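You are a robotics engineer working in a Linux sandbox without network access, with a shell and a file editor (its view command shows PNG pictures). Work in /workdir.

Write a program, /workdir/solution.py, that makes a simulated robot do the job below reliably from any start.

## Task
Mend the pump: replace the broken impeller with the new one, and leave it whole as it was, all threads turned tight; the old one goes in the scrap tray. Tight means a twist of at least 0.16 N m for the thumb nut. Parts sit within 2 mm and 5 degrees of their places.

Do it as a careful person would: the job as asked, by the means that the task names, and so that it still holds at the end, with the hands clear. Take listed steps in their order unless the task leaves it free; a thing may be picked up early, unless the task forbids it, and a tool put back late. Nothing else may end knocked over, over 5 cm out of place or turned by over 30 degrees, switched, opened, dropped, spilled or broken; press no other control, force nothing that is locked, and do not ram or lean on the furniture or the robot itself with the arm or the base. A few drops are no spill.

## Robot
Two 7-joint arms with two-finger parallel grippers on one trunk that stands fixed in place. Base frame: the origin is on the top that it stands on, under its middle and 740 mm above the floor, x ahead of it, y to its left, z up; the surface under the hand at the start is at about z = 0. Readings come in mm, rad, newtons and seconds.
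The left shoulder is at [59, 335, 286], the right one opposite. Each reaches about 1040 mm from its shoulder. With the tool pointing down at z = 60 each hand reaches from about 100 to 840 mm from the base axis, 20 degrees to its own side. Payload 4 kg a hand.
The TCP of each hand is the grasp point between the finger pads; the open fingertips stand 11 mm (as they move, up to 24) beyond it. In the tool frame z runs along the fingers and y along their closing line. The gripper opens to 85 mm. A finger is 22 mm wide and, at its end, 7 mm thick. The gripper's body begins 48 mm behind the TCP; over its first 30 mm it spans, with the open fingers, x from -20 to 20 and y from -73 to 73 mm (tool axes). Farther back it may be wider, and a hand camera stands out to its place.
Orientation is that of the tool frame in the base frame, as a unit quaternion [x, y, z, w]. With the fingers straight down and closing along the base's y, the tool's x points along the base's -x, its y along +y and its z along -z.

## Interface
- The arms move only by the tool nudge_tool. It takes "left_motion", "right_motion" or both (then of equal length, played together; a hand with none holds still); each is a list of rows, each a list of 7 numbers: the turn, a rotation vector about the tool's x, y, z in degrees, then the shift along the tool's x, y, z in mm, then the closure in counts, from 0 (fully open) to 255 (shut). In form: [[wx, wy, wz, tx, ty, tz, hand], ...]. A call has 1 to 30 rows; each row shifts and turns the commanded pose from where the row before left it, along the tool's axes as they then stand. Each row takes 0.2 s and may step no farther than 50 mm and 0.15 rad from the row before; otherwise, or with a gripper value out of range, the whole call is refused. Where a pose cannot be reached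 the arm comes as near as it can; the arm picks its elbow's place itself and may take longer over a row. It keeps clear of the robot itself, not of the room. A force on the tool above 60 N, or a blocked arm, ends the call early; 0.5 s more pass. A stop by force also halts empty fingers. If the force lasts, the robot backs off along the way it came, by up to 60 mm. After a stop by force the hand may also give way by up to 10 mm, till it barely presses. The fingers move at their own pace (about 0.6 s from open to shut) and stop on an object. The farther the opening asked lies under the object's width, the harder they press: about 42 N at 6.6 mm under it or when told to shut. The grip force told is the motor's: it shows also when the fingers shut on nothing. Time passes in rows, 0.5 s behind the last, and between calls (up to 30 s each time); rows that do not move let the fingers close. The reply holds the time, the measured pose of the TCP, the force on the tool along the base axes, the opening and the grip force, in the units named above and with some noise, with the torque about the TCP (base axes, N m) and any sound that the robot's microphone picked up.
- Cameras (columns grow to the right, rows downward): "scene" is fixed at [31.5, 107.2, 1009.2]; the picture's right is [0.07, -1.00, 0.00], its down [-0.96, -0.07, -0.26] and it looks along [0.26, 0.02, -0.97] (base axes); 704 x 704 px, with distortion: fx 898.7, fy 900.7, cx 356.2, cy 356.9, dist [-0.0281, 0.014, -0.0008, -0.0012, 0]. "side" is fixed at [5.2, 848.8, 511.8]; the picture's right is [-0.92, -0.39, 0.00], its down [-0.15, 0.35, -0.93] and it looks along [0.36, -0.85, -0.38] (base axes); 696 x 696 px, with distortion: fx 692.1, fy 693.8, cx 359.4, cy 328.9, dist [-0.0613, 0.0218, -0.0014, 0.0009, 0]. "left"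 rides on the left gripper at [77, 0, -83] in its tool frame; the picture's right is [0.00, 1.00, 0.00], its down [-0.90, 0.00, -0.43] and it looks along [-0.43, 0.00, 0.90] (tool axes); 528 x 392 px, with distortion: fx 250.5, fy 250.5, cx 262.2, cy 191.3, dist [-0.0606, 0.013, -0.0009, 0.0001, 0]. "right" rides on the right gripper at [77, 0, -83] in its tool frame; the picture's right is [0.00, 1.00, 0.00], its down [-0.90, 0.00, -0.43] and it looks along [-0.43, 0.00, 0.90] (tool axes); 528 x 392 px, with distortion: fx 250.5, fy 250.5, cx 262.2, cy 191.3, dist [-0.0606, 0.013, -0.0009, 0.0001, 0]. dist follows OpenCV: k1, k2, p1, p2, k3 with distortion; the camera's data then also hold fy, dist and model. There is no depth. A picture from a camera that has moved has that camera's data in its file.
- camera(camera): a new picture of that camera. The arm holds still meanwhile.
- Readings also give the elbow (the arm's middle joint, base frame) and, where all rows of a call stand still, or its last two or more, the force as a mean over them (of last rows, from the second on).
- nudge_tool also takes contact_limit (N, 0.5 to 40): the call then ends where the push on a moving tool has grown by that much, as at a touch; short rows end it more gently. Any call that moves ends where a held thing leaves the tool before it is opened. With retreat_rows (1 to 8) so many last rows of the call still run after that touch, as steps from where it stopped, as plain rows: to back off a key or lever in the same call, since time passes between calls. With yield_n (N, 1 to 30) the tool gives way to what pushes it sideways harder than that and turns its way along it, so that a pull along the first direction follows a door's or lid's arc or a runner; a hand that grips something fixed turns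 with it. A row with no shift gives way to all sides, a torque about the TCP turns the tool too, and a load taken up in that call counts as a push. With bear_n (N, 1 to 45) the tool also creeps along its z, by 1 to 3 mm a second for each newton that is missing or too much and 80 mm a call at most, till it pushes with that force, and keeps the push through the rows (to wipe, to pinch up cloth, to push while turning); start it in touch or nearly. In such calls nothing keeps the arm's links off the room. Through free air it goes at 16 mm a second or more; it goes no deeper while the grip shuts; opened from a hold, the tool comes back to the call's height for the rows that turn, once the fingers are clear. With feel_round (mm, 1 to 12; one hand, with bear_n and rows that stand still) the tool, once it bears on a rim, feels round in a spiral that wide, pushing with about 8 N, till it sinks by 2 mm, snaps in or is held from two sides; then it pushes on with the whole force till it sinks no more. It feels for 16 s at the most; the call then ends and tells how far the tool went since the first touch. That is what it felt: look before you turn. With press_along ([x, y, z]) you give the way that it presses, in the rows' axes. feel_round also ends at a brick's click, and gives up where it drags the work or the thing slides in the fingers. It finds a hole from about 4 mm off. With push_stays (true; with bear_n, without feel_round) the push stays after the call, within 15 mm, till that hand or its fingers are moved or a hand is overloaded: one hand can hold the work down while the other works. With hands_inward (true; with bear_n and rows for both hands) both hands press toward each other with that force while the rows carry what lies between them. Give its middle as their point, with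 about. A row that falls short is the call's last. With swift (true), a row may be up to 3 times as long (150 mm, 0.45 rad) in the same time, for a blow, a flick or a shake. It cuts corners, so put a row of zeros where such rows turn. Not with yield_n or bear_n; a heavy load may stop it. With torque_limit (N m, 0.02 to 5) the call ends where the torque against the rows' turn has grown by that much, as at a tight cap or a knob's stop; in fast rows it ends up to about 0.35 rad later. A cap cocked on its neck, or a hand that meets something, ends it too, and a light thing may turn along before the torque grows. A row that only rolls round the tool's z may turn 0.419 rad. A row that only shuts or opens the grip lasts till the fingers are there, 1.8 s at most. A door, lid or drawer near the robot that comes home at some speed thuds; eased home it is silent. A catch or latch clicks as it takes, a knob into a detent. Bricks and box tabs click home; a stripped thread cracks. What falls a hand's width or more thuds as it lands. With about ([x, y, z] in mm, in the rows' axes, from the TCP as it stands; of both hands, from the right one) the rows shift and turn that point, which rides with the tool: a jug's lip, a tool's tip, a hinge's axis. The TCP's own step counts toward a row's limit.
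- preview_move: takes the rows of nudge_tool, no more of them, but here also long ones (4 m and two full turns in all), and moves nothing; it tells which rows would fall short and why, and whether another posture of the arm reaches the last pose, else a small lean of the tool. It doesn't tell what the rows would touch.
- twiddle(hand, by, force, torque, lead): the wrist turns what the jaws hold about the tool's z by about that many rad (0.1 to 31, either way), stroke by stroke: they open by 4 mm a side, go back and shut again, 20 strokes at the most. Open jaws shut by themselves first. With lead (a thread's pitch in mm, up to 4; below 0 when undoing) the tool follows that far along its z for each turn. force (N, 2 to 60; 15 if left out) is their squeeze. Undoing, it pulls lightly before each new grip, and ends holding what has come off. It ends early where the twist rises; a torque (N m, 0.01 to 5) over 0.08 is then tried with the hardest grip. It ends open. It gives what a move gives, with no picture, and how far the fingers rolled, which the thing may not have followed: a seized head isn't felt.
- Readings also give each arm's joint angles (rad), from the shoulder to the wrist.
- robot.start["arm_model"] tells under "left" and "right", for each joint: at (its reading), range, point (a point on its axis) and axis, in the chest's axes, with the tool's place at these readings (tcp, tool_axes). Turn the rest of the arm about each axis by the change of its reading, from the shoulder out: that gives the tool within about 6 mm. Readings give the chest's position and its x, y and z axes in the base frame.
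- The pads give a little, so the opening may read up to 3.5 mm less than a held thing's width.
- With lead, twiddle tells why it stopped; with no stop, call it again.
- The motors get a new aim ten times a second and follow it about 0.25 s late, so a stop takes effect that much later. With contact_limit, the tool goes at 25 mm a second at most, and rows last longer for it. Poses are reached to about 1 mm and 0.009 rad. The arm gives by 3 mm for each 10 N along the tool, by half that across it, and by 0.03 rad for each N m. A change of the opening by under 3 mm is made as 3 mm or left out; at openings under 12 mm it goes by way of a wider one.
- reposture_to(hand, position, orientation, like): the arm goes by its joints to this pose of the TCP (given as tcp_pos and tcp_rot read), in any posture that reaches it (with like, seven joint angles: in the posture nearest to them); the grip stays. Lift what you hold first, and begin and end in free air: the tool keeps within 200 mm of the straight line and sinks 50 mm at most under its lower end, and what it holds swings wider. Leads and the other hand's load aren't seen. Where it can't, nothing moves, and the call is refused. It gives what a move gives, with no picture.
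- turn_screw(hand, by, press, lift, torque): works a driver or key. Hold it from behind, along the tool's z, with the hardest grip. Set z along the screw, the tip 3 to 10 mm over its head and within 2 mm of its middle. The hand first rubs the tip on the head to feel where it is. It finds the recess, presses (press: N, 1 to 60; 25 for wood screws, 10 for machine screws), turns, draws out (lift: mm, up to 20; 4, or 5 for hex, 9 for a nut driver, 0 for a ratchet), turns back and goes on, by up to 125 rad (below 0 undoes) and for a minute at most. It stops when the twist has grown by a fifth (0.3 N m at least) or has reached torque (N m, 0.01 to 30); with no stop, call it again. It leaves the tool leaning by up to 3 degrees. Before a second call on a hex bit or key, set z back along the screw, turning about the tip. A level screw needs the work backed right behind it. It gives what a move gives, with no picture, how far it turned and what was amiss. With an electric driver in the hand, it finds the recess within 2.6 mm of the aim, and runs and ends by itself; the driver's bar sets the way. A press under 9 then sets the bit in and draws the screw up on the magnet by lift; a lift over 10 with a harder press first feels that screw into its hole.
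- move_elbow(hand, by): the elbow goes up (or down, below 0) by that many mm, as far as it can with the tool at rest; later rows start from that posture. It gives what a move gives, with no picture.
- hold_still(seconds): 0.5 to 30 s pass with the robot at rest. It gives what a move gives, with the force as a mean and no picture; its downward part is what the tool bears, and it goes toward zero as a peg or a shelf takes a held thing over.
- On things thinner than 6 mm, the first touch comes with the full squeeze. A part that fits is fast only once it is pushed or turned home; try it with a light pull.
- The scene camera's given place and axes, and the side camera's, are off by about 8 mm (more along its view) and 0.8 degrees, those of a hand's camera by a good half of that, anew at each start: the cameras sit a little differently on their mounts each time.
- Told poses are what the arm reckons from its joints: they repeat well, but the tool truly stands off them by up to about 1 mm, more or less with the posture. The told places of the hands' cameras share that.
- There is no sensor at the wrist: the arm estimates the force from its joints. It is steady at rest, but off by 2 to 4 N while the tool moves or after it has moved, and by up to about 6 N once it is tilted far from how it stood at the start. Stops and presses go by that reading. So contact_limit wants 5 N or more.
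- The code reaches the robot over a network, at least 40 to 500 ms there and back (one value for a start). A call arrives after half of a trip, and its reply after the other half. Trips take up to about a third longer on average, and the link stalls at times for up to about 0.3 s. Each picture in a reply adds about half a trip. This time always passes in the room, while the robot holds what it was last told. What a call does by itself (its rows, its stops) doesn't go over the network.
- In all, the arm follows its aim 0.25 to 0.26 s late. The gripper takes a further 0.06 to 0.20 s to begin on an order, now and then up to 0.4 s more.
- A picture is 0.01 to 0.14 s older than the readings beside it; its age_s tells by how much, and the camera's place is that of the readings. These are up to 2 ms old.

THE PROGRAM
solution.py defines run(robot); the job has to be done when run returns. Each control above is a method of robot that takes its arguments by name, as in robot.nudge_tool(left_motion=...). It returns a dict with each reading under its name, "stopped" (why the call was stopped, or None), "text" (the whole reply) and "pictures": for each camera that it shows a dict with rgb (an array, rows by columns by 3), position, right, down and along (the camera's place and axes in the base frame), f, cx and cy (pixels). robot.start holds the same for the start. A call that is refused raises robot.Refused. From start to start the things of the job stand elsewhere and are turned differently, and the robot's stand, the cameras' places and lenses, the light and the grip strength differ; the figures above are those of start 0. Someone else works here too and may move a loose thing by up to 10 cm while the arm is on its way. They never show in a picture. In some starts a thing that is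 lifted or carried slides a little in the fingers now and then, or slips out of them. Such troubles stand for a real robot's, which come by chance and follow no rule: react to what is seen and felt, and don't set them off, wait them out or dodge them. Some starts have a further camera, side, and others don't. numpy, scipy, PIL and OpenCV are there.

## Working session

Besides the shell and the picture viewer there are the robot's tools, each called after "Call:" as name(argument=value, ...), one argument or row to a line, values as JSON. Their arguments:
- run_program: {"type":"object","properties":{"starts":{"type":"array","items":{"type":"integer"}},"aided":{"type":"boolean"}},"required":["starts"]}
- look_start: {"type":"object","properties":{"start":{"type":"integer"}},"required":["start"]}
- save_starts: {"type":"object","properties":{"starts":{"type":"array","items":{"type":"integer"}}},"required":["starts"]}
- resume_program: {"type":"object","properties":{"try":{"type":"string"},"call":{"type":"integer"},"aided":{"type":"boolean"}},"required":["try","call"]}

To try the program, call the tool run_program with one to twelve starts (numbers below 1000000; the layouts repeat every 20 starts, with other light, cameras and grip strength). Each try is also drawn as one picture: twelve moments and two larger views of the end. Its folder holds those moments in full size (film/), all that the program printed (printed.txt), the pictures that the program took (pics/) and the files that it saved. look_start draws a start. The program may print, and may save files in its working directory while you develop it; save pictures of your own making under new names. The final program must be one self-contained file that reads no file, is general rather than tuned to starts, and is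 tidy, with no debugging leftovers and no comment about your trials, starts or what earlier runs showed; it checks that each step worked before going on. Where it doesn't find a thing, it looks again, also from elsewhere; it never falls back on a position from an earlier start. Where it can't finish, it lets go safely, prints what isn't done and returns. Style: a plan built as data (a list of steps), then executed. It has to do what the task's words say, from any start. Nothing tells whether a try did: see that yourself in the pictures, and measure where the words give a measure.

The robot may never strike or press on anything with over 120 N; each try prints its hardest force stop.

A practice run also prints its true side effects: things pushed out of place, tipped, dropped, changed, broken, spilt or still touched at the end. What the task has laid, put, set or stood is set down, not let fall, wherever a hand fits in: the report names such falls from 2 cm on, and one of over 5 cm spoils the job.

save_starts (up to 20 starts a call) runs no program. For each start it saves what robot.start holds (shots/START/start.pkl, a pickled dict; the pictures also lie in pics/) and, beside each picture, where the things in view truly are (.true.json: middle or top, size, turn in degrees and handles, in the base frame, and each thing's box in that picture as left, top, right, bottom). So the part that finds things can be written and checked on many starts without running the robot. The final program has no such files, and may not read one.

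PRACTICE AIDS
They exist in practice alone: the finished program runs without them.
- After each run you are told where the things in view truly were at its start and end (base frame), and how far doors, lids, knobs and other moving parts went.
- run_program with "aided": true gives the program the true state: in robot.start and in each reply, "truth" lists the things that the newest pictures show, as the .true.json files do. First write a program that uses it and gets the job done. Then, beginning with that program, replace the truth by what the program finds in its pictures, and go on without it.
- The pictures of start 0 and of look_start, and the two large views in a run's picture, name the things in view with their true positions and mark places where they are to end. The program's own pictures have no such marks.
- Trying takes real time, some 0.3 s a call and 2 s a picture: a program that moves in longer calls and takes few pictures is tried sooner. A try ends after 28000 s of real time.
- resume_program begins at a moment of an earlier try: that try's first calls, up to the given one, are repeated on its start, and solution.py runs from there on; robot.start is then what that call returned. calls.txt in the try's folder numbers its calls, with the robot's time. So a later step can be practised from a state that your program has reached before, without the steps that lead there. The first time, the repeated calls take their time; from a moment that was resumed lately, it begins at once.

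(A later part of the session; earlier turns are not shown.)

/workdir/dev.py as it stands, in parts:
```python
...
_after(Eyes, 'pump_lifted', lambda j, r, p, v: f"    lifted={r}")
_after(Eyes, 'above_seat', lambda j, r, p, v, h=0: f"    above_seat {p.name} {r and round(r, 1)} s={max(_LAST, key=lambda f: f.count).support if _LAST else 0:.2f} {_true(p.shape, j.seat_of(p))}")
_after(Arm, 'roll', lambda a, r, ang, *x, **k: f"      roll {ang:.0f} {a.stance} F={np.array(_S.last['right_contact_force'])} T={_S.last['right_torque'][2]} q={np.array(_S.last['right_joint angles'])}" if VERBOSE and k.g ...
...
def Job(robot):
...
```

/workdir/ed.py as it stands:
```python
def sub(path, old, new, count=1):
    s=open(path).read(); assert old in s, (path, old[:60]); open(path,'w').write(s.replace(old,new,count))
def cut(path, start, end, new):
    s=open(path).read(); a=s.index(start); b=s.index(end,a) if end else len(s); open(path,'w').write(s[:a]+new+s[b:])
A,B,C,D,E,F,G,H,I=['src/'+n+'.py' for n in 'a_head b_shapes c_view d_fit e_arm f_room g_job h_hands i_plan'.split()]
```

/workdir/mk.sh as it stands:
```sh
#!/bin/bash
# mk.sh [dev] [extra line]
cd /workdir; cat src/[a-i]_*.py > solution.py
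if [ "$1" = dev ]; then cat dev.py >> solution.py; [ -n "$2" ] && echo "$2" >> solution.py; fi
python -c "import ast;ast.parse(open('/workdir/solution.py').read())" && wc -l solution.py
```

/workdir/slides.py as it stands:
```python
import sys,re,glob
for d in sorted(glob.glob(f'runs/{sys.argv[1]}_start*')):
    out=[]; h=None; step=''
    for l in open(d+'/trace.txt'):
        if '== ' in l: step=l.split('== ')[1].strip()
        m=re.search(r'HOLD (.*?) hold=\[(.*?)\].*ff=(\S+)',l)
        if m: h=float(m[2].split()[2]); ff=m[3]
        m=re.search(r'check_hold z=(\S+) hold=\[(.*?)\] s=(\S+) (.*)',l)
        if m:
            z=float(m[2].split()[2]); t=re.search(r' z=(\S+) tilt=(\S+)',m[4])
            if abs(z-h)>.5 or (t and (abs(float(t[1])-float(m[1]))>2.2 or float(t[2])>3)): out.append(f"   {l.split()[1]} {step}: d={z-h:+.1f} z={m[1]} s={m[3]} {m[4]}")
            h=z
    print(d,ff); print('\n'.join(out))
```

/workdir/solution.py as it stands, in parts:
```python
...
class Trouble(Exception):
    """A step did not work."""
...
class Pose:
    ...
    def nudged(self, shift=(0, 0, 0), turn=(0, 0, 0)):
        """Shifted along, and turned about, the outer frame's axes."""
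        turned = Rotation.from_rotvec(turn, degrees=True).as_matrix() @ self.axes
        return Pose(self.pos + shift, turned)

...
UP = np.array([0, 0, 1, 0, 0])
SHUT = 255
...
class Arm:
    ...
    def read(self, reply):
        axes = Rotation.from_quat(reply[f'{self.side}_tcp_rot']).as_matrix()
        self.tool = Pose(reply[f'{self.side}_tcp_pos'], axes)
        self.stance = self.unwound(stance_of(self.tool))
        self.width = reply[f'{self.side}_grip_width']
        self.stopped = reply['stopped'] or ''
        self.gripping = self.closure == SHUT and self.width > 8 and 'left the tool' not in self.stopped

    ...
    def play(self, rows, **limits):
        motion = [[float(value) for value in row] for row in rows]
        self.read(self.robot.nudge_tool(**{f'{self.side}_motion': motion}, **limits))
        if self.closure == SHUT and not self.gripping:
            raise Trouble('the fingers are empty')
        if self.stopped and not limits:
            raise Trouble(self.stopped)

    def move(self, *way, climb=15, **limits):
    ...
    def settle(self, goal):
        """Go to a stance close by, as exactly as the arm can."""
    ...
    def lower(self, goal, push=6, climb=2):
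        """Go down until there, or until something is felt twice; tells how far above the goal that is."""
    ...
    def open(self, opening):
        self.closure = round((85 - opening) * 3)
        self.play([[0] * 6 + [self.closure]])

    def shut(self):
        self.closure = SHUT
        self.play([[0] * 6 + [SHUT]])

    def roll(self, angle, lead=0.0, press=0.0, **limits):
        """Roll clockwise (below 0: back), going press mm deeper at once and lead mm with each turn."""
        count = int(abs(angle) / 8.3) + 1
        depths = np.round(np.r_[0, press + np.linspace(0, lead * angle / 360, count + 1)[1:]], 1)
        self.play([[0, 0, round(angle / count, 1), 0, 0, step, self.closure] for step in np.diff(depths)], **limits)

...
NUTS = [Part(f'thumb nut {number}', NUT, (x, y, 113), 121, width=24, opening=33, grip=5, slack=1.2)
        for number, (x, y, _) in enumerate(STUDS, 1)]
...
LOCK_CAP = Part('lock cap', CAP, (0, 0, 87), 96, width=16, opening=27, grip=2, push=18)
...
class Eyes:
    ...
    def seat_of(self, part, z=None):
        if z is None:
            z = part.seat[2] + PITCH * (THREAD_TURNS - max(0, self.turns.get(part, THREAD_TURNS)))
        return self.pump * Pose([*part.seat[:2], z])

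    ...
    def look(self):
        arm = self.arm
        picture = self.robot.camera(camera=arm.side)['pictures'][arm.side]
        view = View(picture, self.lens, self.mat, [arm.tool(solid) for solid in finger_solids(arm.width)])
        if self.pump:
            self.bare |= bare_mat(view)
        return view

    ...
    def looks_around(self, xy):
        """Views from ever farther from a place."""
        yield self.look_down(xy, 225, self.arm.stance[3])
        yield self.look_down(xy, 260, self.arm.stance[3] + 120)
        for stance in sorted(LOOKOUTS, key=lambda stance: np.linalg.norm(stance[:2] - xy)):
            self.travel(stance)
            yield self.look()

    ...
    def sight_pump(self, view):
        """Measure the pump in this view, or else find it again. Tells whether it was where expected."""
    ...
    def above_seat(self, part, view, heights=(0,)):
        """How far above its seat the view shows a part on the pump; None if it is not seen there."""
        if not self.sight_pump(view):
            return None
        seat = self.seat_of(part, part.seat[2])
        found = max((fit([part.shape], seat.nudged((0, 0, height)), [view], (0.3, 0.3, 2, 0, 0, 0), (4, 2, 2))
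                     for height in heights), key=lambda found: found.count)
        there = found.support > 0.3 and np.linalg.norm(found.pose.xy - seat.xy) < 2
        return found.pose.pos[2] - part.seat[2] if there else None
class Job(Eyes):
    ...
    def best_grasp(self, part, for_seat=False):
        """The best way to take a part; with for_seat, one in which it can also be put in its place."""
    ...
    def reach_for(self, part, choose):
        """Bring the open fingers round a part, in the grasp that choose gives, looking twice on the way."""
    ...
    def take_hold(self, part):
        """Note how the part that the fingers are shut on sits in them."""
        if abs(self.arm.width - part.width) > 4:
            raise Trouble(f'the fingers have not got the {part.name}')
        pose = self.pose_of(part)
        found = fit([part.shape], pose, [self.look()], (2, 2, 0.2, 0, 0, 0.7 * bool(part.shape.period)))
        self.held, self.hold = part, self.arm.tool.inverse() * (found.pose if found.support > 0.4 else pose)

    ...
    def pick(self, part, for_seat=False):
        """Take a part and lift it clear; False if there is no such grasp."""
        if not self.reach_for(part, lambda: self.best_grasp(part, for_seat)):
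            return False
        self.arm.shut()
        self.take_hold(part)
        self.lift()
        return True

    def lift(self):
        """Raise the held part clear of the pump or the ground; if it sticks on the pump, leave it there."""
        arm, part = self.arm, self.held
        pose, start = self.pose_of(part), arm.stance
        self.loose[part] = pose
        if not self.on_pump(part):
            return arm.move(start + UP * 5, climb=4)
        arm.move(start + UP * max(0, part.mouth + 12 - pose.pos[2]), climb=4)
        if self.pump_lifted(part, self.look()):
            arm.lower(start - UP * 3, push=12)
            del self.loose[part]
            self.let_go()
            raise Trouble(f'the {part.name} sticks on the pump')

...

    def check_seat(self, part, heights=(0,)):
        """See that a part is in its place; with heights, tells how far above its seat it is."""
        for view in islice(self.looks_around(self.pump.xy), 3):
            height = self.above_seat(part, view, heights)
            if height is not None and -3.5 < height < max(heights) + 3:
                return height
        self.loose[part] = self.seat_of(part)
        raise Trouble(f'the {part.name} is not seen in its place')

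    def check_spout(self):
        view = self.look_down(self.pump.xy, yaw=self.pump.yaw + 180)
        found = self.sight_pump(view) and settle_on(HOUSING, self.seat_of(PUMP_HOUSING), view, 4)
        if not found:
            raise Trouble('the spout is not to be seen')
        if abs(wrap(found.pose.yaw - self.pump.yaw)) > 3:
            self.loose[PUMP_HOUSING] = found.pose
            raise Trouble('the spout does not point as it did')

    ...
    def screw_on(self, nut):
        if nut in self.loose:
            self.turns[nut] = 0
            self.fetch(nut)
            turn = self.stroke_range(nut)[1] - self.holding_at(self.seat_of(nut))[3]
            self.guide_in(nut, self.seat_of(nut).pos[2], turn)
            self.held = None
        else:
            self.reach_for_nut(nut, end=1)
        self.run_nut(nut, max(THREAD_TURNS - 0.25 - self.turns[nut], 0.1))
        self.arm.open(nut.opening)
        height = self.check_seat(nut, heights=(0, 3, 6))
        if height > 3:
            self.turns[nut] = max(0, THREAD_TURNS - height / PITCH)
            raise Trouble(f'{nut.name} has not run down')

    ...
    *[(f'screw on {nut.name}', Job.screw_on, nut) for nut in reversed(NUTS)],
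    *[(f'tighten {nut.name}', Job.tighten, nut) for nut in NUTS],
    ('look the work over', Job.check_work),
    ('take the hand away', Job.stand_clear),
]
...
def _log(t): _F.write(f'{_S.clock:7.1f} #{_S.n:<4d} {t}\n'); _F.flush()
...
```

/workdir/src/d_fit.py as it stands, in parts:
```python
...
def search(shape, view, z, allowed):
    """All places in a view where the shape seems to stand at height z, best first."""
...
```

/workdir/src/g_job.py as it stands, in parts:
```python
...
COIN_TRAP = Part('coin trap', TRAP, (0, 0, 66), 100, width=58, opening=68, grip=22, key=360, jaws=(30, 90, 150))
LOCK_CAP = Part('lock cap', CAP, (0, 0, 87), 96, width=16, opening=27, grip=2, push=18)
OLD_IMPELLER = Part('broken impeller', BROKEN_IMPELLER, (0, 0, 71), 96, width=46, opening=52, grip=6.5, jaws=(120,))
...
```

```bash
cd /workdir; grep -v '!nudge' $(ls -d runs/*_start116 | tail -1)/trace.txt | cut -c14-150
```

```text
 == take off the lock cap
     sight_pump pump motor s=1.00 n=170 at=[307.9 -58.8   0.1] yaw=-84.6 d=[-0.2 -0.2  0.1] 
     sight_pump pump motor s=0.99 n=214 at=[308.3 -58.5   0.1] yaw=-84.6 d=[0.4 0.3 0.1] 
 first [308.2 -58.6 117.7] F[-0.4  1.4 -0.9] T[-0.3, -0.1, 0.0] ['pop']
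 -- pull
     lower short=10.7 off=[0.  0.1] F=[-1.2  1.8  0.4]
 pushed [308.9 -58.3 113. ] F[-1.2  1.8  0.4] T[-0.4, -0.2, -0.1] []
 back [308.9 -58.3 113. ] F[-1.   1.3  0.8] T[-0.3, -0.0, 0.0] []
 (0, 0, 0, 0, 0, -1) [308.9 -58.3 113. ] F[-0.8  1.7 -2.3] T[-0.3, -0.0, 0.0] []
 (0, 0, 0, 0, 0, -1) [308.9 -58.4 113.1] F[-0.7  2.  -5.6] T[-0.3, -0.1, 0.0] []
 (0, 0, 0, 0, 0, -1) [308.7 -58.7 113.1] F[-1.   0.9 -8.3] T[-0.2, 0.0, -0.0] []
 (0, 0, 0, 0, 0, -1) [308.5 -58.9 114. ] F[ -0.5   1.6 -10.5] T[-0.3, -0.0, 0.1] []
 (0, 0, 0, 0, 0, -1) [308.5 -58.2 115.1] F[  0.1   1.2 -10.2] T[-0.2, 0.3, -0.0] []
 (0, 0, 0, 0, 0, -1) [308.5 -58.2 115.9] F[ -0.1   0.7 -10.6] T[-0.0, 0.1, 0.0] []
 (0, 0, 0, 0, 0, -1) [308.3 -58.7 117.3] F[-0.2  0.3 -9.7] T[-0.0, 0.0, -0.1] []
 (0, 0, 0, 0, 0, -1) [308.3 -58.7 118.2] F[ -0.8   0.6 -10.5] T[-0.2, 0.1, -0.1] []
 -- tilt
 back [309.1 -57.6 113.6] F[-1.8  2.4 -9.6] T[-0.4, 0.1, 0.0] []
 (0, 0, 0, 0, 0, -2) [309.  -57.7 115.3] F[ -0.8   1.3 -10.4] T[-0.2, 0.1, -0.0] []
 (3, 0, 0, 0, 0, 0) [310.3 -57.8 115.4] F[-1.2  1.7 -8.4] T[-0.4, -0.2, 0.0] []
 (-6, 0, 0, 0, 0, 0) [308.1 -58.  116. ] F[-1.5  0.4 -8.7] T[-0.1, 0.1, -0.1] []
 (3, 0, 0, 0, 0, 0) [308.9 -57.5 115.1] F[ -0.4  -0.2 -10.4] T[-0.1, 0.2, -0.0] []
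 (0, 3, 0, 0, 0, 0) [309.  -58.4 116.3] F[-0.6  0.8 -9. ] T[-0.1, 0.1, 0.0] []
 (0, -6, 0, 0, 0, 0) [309.3 -57.2 115.3] F[-0.4  0.9 -8.7] T[0.0, 0.2, 0.0] []
 (0, 3, 0, 0, 0, 0) [309.2 -57.9 116. ] F[  0.3   0.1 -11.7] T[0.0, 0.2, -0.1] []
 (6, 0, 0, 0, 0, 0) [311.2 -57.5 116.1] F[-1.1  0.6 -7.5] T[-0.1, -0.1, -0.1] []
 (-6, 0, 0, 0, 0, 0) [308.8 -58.2 115.4] F[ -0.1  -0.5 -10.7] T[0.1, 0.1, 0.1] []
 -- roll
 back [310.1 -58.5 114.2] F[ 0.3 -2.  -7.7] T[0.3, 0.1, 0.1] []
 (0, 0, 0, 0, 0, -2) [309.1 -58.6 114.9] F[ -1.3   0.1 -11.4] T[0.0, 0.2, -0.0] []
 (0, 0, 20, 0, 0, 0) [308.8 -58.2 115.1] F[ -1.2   0.3 -10.1] T[-0.2, 0.1, 0.0] []
 (0, 0, -20, 0, 0, 0) [309.6 -58.2 115.3] F[ -0.4   1.  -11.4] T[-0.2, 0.2, 0.0] []
 (0, 0, -20, 0, 0, 0) [309.1 -58.5 115.1] F[ -0.6  -0.1 -10.4] T[0.1, 0.0, 0.1] []
 (0, 0, 20, 0, 0, 0) [309.8 -58.4 115.2] F[-2.3  1.7 -9.2] T[-0.2, -0.2, -0.1] []
 -- side
 back [309.1 -58.4 114.7] F[-0.4  1.3 -8.8] T[-0.1, -0.1, 0.0] []
 (0, 0, 0, 0, 0, -2) [308.9 -58.5 115.4] F[ -1.    0.7 -10.9] T[-0.1, 0.1, 0.0] []
 (0, 0, 0, 2, 0, 0) [308.8 -56.6 115.5] F[ -0.4  -0.2 -10.5] T[0.0, 0.1, 0.1] []
 (0, 0, 0, -4, 0, 0) [308.7 -59.6 115.4] F[  0.2   0.6 -10.2] T[-0.0, 0.2, 0.0] []
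 (0, 0, 0, 2, 0, 0) [308.8 -58.2 115.1] F[ -0.6   0.4 -10.1] T[-0.1, 0.2, 0.0] []
 (0, 0, 0, 0, 2, 0) [310.7 -58.5 115.7] F[ -1.8  -0.5 -10.8] T[0.2, -0.1, 0.1] []
 (0, 0, 0, 0, -4, 0) [306.7 -57.6 115.2] F[ -1.4   0.9 -10.2] T[-0.1, 0.0, -0.0] []
 (0, 0, 0, 0, 2, 0) [308.7 -57.9 115.1] F[-0.6 -0.4 -9.8] T[-0.0, 0.1, -0.1] []
 -- quick
 back [308.6 -57.5 114.4] F[ 1.3  1.4 -8.3] T[0.0, 0.4, 0.1] []
 (0, 0, 0, 0, 0, -12) [308.  -58.3 128.6] F[ -1.    0.2 -10.9] T[-0.1, 0.0, -0.1] []
 (0, 0, 0, 0, 0, 11) [307.9 -58.4 117.2] F[  0.   -0.4 -10.7] T[-0.0, 0.1, 0.0] []
 (0, 0, 0, 0, 0, -30) [307.7 -57.7 147.2] F[ -1.2   0.6 -10. ] T[-0.0, -0.0, 0.0] []
```

```bash
cd /workdir; cat > e16.py <<'EOF'
def _say(tag):
    o = _S.last; h = [l[7:] for l in o['text'].split('\n') if l.startswith('heard')]
    _log(f"{tag} {np.array(o['right_tcp_pos'])} F{np.array(o['right_contact_force'])} {h}")
    return 'pop' in str(h)
def _exp(j):
    a, p = j.arm, LOCK_CAP
    j.reach_for(p, lambda: j.best_grasp(p)); g = a.stance.copy()
    for off in (0, 1, -1, 2, -2, 3, -3, 4, -4):
        a.settle(g + np.r_[a.tool.axes[:2, 1] * off, 0, 0, 0]); a.shut(); r = _say(f'shut {off}')
        a.read(j.robot.hold_still(seconds=1)); _say('still')
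        a.open(27); _say('open')
        if off < 0:
            a.settle(g); j.sight_pump(j.look()); g[:2] = j.pump.xy
    a.settle(g); a.shut(); a.move(g + UP * 6); _say('pull'); a.move(g); a.open(27)
PLAN = [('take off the lock cap', _exp)]
EOF
./mk.sh dev "RESUME='/workdir/runs/022_start116/state_0305.pkl'"; cat e16.py >> solution.py
```

```text
1425 solution.py
```

Call:
resume_program(
  try="022_start116",
  call=305,
)

```text
start 116: the program ran to its end; ended at 820 s after 94 calls; force stops 0; side effects: none; picture: runs/027_start116/film.png
truly, at the start (base frame, mm): pump motor middle [309.0, -59.0, 61.0], turned -84.0 degrees; new impeller middle [316.0, -232.0, 8.0], turned -31.0 degrees; coin trap middle [309.0, -59.0, 86.0], turned -84.0 degrees; pump housing middle [311.0, -75.0, 97.0], turned -84.0 degrees; clamp ring middle [308.0, -47.0, 116.0], turned -84.0 degrees; lock cap middle [309.0, -59.0, 94.0], turned -84.0 degrees; thumb nut middle [356.0, -80.0, 123.0], turned -84.0 degrees; thumb nut middle [304.0, -8.0, 123.0], turned -84.0 degrees; thumb nut middle [268.0, -88.0, 123.0], turned -84.0 degrees; broken impeller middle [309.0, -59.0, 79.0], turned -84.0 degrees; scrap tray top [147.0, 62.0, 4.0], turned -75.0 degrees; prize wheel leaflet middle [675.0, -187.0, 133.0], turned 0.0 degrees; pump leaflet middle [589.0, 140.0, 133.0], turned -90.0 degrees; crown middle [415.0, 190.0, 9.0], turned -90.0 degrees; wheel stand middle [531.0, -410.0, 50.0], turned 0.0 degrees; small tier middle [310.0, 195.0, 12.0], turned -90.0 degrees
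truly, at the end (base frame, mm): pump motor middle [310.0, -57.0, 61.0], turned -85.0 degrees; new impeller middle [316.0, -232.0, 8.0], turned -31.0 degrees; coin trap middle [140.0, 160.0, 20.0], turned -60.0 degrees; pump housing middle [241.0, 104.0, 31.0], turned -90.0 degrees; clamp ring middle [399.0, 81.0, 8.0], turned 0.0 degrees; lock cap middle [309.0, -57.0, 94.0], turned -85.0 degrees; thumb nut middle [180.0, -70.0, 11.0], turned 20.0 degrees; thumb nut middle [301.0, 70.0, 11.0], turned 51.0 degrees; thumb nut middle [181.0, -20.0, 11.0], turned 58.0 degrees; broken impeller middle [309.0, -57.0, 79.0], turned -85.0 degrees; scrap tray top [147.0, 62.0, 4.0], turned -75.0 degrees; scrap tray middle [147.0, 62.0, 11.0], turned -75.0 degrees; small tier middle [310.0, 195.0, 12.0], turned -90.0 degrees; crown middle [415.0, 190.0, 9.0], turned -90.0 degrees; switch knob middle [220.0, 215.0, 9.0], turned -20.0 degrees; pump leaflet middle [589.0, 140.0, 133.0], turned -90.0 degrees
The pump is mended.
robot 820 s, real 51 s, cpu 1, calls 94, pictures 6
```

```bash
cd /workdir; grep -vE '!nudge|sight|settle' $(ls -d runs/*_start116 | tail -1)/trace.txt | cut -c14-150
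```

```text
 == take off the lock cap
 shut 0 [309.  -58.6 112.5] F[-0.5  1.   1.3] []
 still [309.  -58.6 112.5] F[-0.3  0.9  1.2] []
 open [308.9 -58.6 112.4] F[-1.1  1.2  1. ] []
 shut 1 [309.  -59.2 112.6] F[-3.2  3.1  1.5] []
 still [309.  -59.2 112.6] F[-3.2  3.1  1.6] []
 open [309.6 -59.1 112.4] F[-0.6  1.7  0.8] []
 shut -1 [308.4 -58.6 112.6] F[ 0.1  0.1 -0.8] ['pop']
 still [308.4 -58.5 112.8] F[ 0.3  0.2 -0.7] []
 open [307.3 -58.4 112.8] F[-0.9  0.4 -0.2] ['snap']
 shut 2 [308.8 -58.8 112. ] F[-4.7  0.6  1.9] []
 still [308.8 -58.8 112. ] F[-4.7  0.7  1.9] []
 open [308.7 -58.8 112. ] F[-0.8  0.   1.4] []
 shut -2 [308.3 -58.3 111.9] F[ 1.1 -0.1 -0.2] []
 still [308.3 -58.3 111.9] F[ 1.1 -0.1 -0.1] []
 open [306.6 -58.2 111.9] F[-1.8  0.7  0.4] []
 shut 3 [308.4 -58.9 113.2] F[-5.7 -0.1  0.7] []
 still [308.4 -58.9 113.2] F[-5.7 -0.2  0.9] []
 open [308.4 -58.8 113.2] F[-1.  -0.9 -0.5] []
 shut -3 [307.8 -58.6 112.3] F[ 3.6 -0.5  0.8] []
 still [307.8 -58.6 112.3] F[ 3.5 -0.5  0.8] []
 open [307.8 -58.6 112.3] F[-0.9  0.4  0.7] []
 shut 4 [308.3 -57.8 113.2] F[-7.9  1.5  1.6] []
 still [308.3 -57.8 113.2] F[-7.8  1.5  1.5] []
 open [308.3 -57.8 113.2] F[-1.2  0.5 -0.5] []
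 shut -4 [307.2 -59.  112.9] F[ 3.2 -2.9 -0.3] []
 still [307.2 -59.  112.9] F[ 3.3 -2.9 -0.3] []
 open [307.2 -59.  112.8] F[-2.6 -1.6 -0.3] []
 pull [306.7 -59.  113.7] F[-1.4  0.  -9.9] []
```

```bash
cd /workdir; cat > /tmp/p4.py <<'EOF'
from ed import *
sub(E,'''    def roll(self, angle''','''    def snatch(self):
        """Shut the fingers while the hand is already on its way up."""
        steps = [(0.5, self.closure)] * 2 + [(0.5, SHUT)] * 5 + [(2, SHUT)] * 2
        self.closure = SHUT
        self.play([[0, 0, 0, 0, 0, -step, closure] for step, closure in steps])

    def roll(self, angle''')
sub(H,'''        self.arm.shut()
        self.take_hold(part)
        self.lift()
        return True
''','''        if part is LOCK_CAP and part not in self.loose:     # held still, it would snap home again
            self.arm.snatch()
            self.loose[part] = self.seat_of(part).nudged((0, 0, 6.5))
        else:
            self.arm.shut()
        self.take_hold(part)
        self.lift()
        return True
''')
sub(H,"arm.lower(start - UP * 3, push=12)","arm.lower(start - UP * 10, push=12)")
cut(H,"    def check_seat(self","    def check_spout",'''    def check_seat(self, part):
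        for view in islice(self.looks_around(self.pump.xy), 3):
            height = self.above_seat(part, view)
            if height is not None and abs(height) < 3.5:
                return
        self.loose[part] = self.seat_of(part)
        raise Trouble(f'the {part.name} is not seen in its place')

''')
sub(H,'''        height = self.check_seat(nut, heights=(0, 3, 6))
        if height > 3:
''','''        height = self.above_seat(nut, self.look(), heights=(0, 3, 6))
        if height is None:
            self.check_seat(nut)
        elif height > 3:
''')
sub(G,"(0.3, 0.3, 2, 0, 0, 0)","(0.5, 0.5, 2, 0, 0, 0)")
sub(I,'''    *[(f'tighten {nut.name}', Job.tighten, nut) for nut in NUTS],
''','''    *[(f'tighten {nut.name}', Job.tighten, nut) for nut in NUTS],
    *[(f'tighten {nut.name} once more', Job.tighten, nut) for nut in NUTS],
''')
sub('dev.py',"lambda j, r, p, v, h=0: f\"    above_seat","lambda j, r, p, v, heights=0: f\"    above_seat")
EOF
python /tmp/p4.py
cat > e16.py <<'EOF'
_sn = Arm.snatch
def _snatch(a):
    a.settle(a.stance + np.r_[a.tool.axes[:2, 1] * -1.3, 0, 0, 0]); _sn(a)
Arm.snatch = _snatch
PLAN = [s for s in PLAN if s[0] == 'take off the lock cap']
EOF
./mk.sh dev "RESUME='/workdir/runs/022_start116/state_0305.pkl'"; cat e16.py >> solution.py
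```

```text
1437 solution.py
```

Call:
resume_program(
  try="022_start116",
  call=305,
  aided=true,
)

```text
start 116: the program ran to its end; ended at 757 s after 29 calls; force stops 0; side effects: none; picture: runs/028_start116/film.png
truly, at the start (base frame, mm): pump motor middle [309.0, -59.0, 61.0], turned -84.0 degrees; new impeller middle [316.0, -232.0, 8.0], turned -31.0 degrees; coin trap middle [309.0, -59.0, 86.0], turned -84.0 degrees; pump housing middle [311.0, -75.0, 97.0], turned -84.0 degrees; clamp ring middle [308.0, -47.0, 116.0], turned -84.0 degrees; lock cap middle [309.0, -59.0, 94.0], turned -84.0 degrees; thumb nut middle [356.0, -80.0, 123.0], turned -84.0 degrees; thumb nut middle [304.0, -8.0, 123.0], turned -84.0 degrees; thumb nut middle [268.0, -88.0, 123.0], turned -84.0 degrees; broken impeller middle [309.0, -59.0, 79.0], turned -84.0 degrees; scrap tray top [147.0, 62.0, 4.0], turned -75.0 degrees; prize wheel leaflet middle [675.0, -187.0, 133.0], turned 0.0 degrees; pump leaflet middle [589.0, 140.0, 133.0], turned -90.0 degrees; crown middle [415.0, 190.0, 9.0], turned -90.0 degrees; wheel stand middle [531.0, -410.0, 50.0], turned 0.0 degrees; small tier middle [310.0, 195.0, 12.0], turned -90.0 degrees
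truly, at the end (base frame, mm): pump motor middle [309.0, -59.0, 61.0], turned -85.0 degrees; new impeller middle [316.0, -232.0, 8.0], turned -31.0 degrees; coin trap middle [140.0, 160.0, 20.0], turned -60.0 degrees; pump housing middle [241.0, 104.0, 31.0], turned -90.0 degrees; clamp ring middle [399.0, 81.0, 8.0], turned 0.0 degrees; lock cap middle [341.0, 120.0, 7.0], turned -59.0 degrees; thumb nut middle [180.0, -70.0, 11.0], turned 20.0 degrees; thumb nut middle [301.0, 70.0, 11.0], turned 51.0 degrees; thumb nut middle [181.0, -20.0, 11.0], turned 58.0 degrees; broken impeller middle [309.0, -59.0, 79.0], turned -85.0 degrees; scrap tray top [147.0, 62.0, 4.0], turned -75.0 degrees; small tier middle [310.0, 195.0, 12.0], turned -90.0 degrees; crown middle [415.0, 190.0, 9.0], turned -90.0 degrees; switch knob middle [220.0, 215.0, 9.0], turned -20.0 degrees; large tier middle [400.0, 310.0, 13.0], turned -90.0 degrees; scrap tray middle [147.0, 62.0, 11.0], turned -75.0 degrees
The pump is mended.
robot 757 s, real 26 s, cpu 2, calls 29, pictures 7
```

```bash
cd /workdir; cat $(ls -d runs/*_start116 | tail -1)/trace.txt | cut -c9-150; python slides.py 022; grep -h -E "SEEK" runs/022_*/trace.txt | grep -v "#17 " | cut -c1-150; grep -h check_spout runs/022_*/trace.txt | cut -c14-150
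```

```text
#0    == take off the lock cap
#4        sight_pump pump motor s=1.00 n=170 at=[308.  -58.7   0.1] yaw=-84.6 d=[-0.1 -0.1  0.1] err=[-1.   0.3] dyaw=0 z=0 tilt=0
#7        sight_pump pump motor s=1.00 n=214 at=[308.2 -58.5   0.2] yaw=-84.6 d=[0.2 0.2 0.2] err=[-0.8  0.5] dyaw=0 z=0 tilt=0
#15       settle off=[ 0.2 -0.4  0.4 -0.   0. ]
#16     !nudge_tool ['heard: pop'] None rolled=None p=[308.2 -58.4 120.4] w=16.0 q=[ 0.5  0.5 -0.5  2.   0.3  0.7  0.2]
#17       take_hold lock cap s=1.00 n=25 at=[307.5 -58.2  93.5] yaw=-84.6 d=[-0.7  0.3 -0. ] err=[-0.5 -0.2] dyaw=-1 z=93 tilt=0
#17     HOLD lock cap hold=[ 0.2 -0.8 26.9] w=16.0 ff=32.5 stance=[308.2 -58.4 120.4 -99.7   0.2] q=[ 0.5  0.5 -0.5  2.   0.3  0.7  0.2]
#19         lift fit s=1.00 n=214 z=1.0 up=[-0.4 -0. ]
#19         lift fit s=1.00 n=217 z=1.6 up=[-1.   0.1]
#19         lift fit s=1.00 n=213 z=2.5 up=[-1.6  0.4]
#19       lifted=False
#21       check_hold z=64.7 hold=[ 0.2 -0.8 26.9] s=1.00 err=[-0.4  0.1] dyaw=-0 z=65 tilt=0
#24       lower short=5.1 off=[0.3 0.1] F=[-1.  -0.3  0.6]
#25       check_hold z=0.1 hold=[ 0.2 -0.8 26.9] s=0.96 err=[-0.6  0.2] dyaw=-1 z=0 tilt=1
#29       sight lock cap s=1.00 n=37 at=[340.5 119.6   0. ] d=[ 0.1 -0.6  0. ] err=[-0.5 -0.4] dyaw=-1 z=0 tilt=0
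runs/022_start115 35.2
   #397 put on the new impeller: d=+0.0 z=151.5 s=0.98 err=[-0.2  0.3] dyaw=-1 z=149 tilt=0
   #399 put on the new impeller: d=+3.2 z=102.3 s=0.98 err=[-0.8 -0. ] dyaw=0 z=103 tilt=0
runs/022_start116 32.0
   #297 take off the coin trap: d=-3.9 z=68.4 s=0.76 err=[ 0.  -0.1] dyaw=-0 z=68 tilt=0
runs/022_start117 33.5

runs/022_start118 41.1
   #280 take off the housing: d=+3.9 z=60.9 s=0.70 err=[-0.5  1.1] dyaw=1 z=60 tilt=3
   #360 put the broken impeller in the scrap tray: d=+2.8 z=65.9 s=0.76 err=[-0.8  0.3] dyaw=-0 z=66 tilt=0
   #383 put on the new impeller: d=+4.8 z=146.8 s=0.98 err=[0.1 0.8] dyaw=0 z=147 tilt=0
runs/022_start119 37.6

runs/022_start120 36.4

runs/022_start123 28.7

runs/022_start124 39.1

runs/022_start126 34.9

runs/022_start127 35.9

runs/022_start131 35.9

runs/022_start151 40.0
   #539 take off the coin trap: d=-3.2 z=67.2 s=0.71 err=[-0.3  0.2] dyaw=0 z=67 tilt=0
   #615 put on the new impeller: d=+4.1 z=61.3 s=0.85 err=[ 0.  -0.5] dyaw=-0 z=62 tilt=0
   #722 put on the housing: d=+5.6 z=146.3 s=0.55 err=[-0.4 -1. ] dyaw=0 z=146 tilt=2
   #731 put on the housing: d=-2.8 z=66.2 s=0.64 err=[-0.7  0.1] dyaw=1 z=65 tilt=1
  754.6 #363    SEEK the new impeller -> [346.2 168.2  -0. ] err=[0.2 0.2] dyaw=-1 z=0 tilt=0
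  855.6 #370    SEEK the new impeller -> [ 425.9 -126.5   -0. ] err=[-0.1 -0.5] dyaw=0 z=0 tilt=0
  770.0 #369    SEEK the new impeller -> [ 412.4 -287.5   -0. ] err=[-0.6 -0.5] dyaw=0 z=0 tilt=0
 1050.4 #469    SEEK the clamp ring -> [397.3  18.3   0. ] err=[-0.7 -0.9] dyaw=-0 z=0 tilt=0
 1013.2 #535    SEEK the thumb nut 3 -> [ 304. -201.   -0.] err=[0. 1.] dyaw=-23 z=0 tilt=0
     check_spout pump housing s=0.95 n=218 at=[ 323.9 -102.    66. ] d=[-0.4  1.1  0. ] err=[-0.2  0.8] dyaw=-0 z=66 tilt=0
     check_spout pump housing s=0.92 n=205 at=[241.1   5.   66. ] d=[-0.1 -0.3  0. ] err=[0.4 0.7] dyaw=-0 z=66 tilt=0
     check_spout pump housing s=1.00 n=230 at=[229.  -99.8  66. ] d=[0.3 0.1 0. ] err=[0.3 0.8] dyaw=0 z=66 tilt=0
     check_spout pump housing s=0.94 n=210 at=[238.3 -92.5  66. ] d=[ 0.7 -0.   0. ] err=[0.7 0.4] dyaw=-0 z=66 tilt=0
     check_spout pump housing s=0.94 n=210 at=[275.4  35.   66. ] d=[0.  0.6 0. ] err=[0.6 0.4] dyaw=0 z=66 tilt=0
     check_spout pump housing s=0.97 n=220 at=[ 274.4 -104.5   66. ] d=[0.1 0.8 0. ] err=[0.1 0.4] dyaw=0 z=66 tilt=0
     check_spout pump housing s=0.97 n=222 at=[199.8 -82.1  66. ] d=[ 0.3 -0.   0. ] err=[-0.6 -0. ] dyaw=-0 z=66 tilt=0
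     check_spout pump housing s=0.99 n=221 at=[170.2  -5.1  66. ] d=[0.1 0.5 0. ] err=[0.1 0.9] dyaw=0 z=66 tilt=0
     check_spout pump housing s=0.97 n=222 at=[185.8 -52.9  66. ] d=[0.3 0.8 0. ] err=[-0.5  0.9] dyaw=-0 z=66 tilt=0
     check_spout pump housing s=0.99 n=221 at=[ 369. -188.   66.] d=[0.3 0.8 0. ] err=[-0.5  0.8] dyaw=-1 z=66 tilt=0
```

```bash
cd /workdir; python - <<'EOF'
from ed import *
sub(G,"width=16, opening=27, grip=2, push=18","width=16, opening=27, grip=1.3, push=18")
EOF
./mk.sh dev "VERBOSE=True"
cat > rep.py <<'EOF'
import sys,re,glob,subprocess
for d in sorted(glob.glob(f'runs/{sys.argv[1]}_start*')):
    T=open(d+'/trace.txt').read().split('\n'); out=[]; h=None; step=''; nuts=[]
    for l in T:
        if '== ' in l: step=l.split('== ')[1].strip()
        m=re.search(r'HOLD (.*?) hold=\[(.*?)\].*ff=(\S+)',l)
        if m: h=float(m[2].split()[2]); ff=m[3]
        m=re.search(r'check_hold z=(\S+) hold=\[(.*?)\] s=(\S+) (.*)',l)
        if m:
            z=float(m[2].split()[2]); t=re.search(r' z=(\S+) tilt=(\S+)',m[4])
            if abs(z-h)>.5 or (t and (abs(float(t[1])-float(m[1]))>3 or float(t[2])>4)): out.append(f"  {l.split()[1]} {step}: slide {z-h:+.1f} z={m[1]} true {t[0] if t else ''}")
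            h=z
        if re.search('TROUBLE|out of reach|short by|crack|thud|left the',l) or ('SEEK' in l and 'find the pump' not in step): out.append('  '+re.sub(' +',' ',l[8:])[:190])
        m=re.search(r'(RANGE|SEATED).*nuts (.*)',l)
        if m and (step in ('tighten thumb nut 1','tighten thumb nut 1 once more') or step=='look the work over'):
            v=[int(b) for a,b in eval(m[2])]
            if not nuts or nuts[-1][0]!=step: nuts.append((step,v))
    print(d[5:],'grip',ff,*[v for _,v in nuts]); 
    if out: print('\n'.join(out))
EOF
```

```text
1437 solution.py
```

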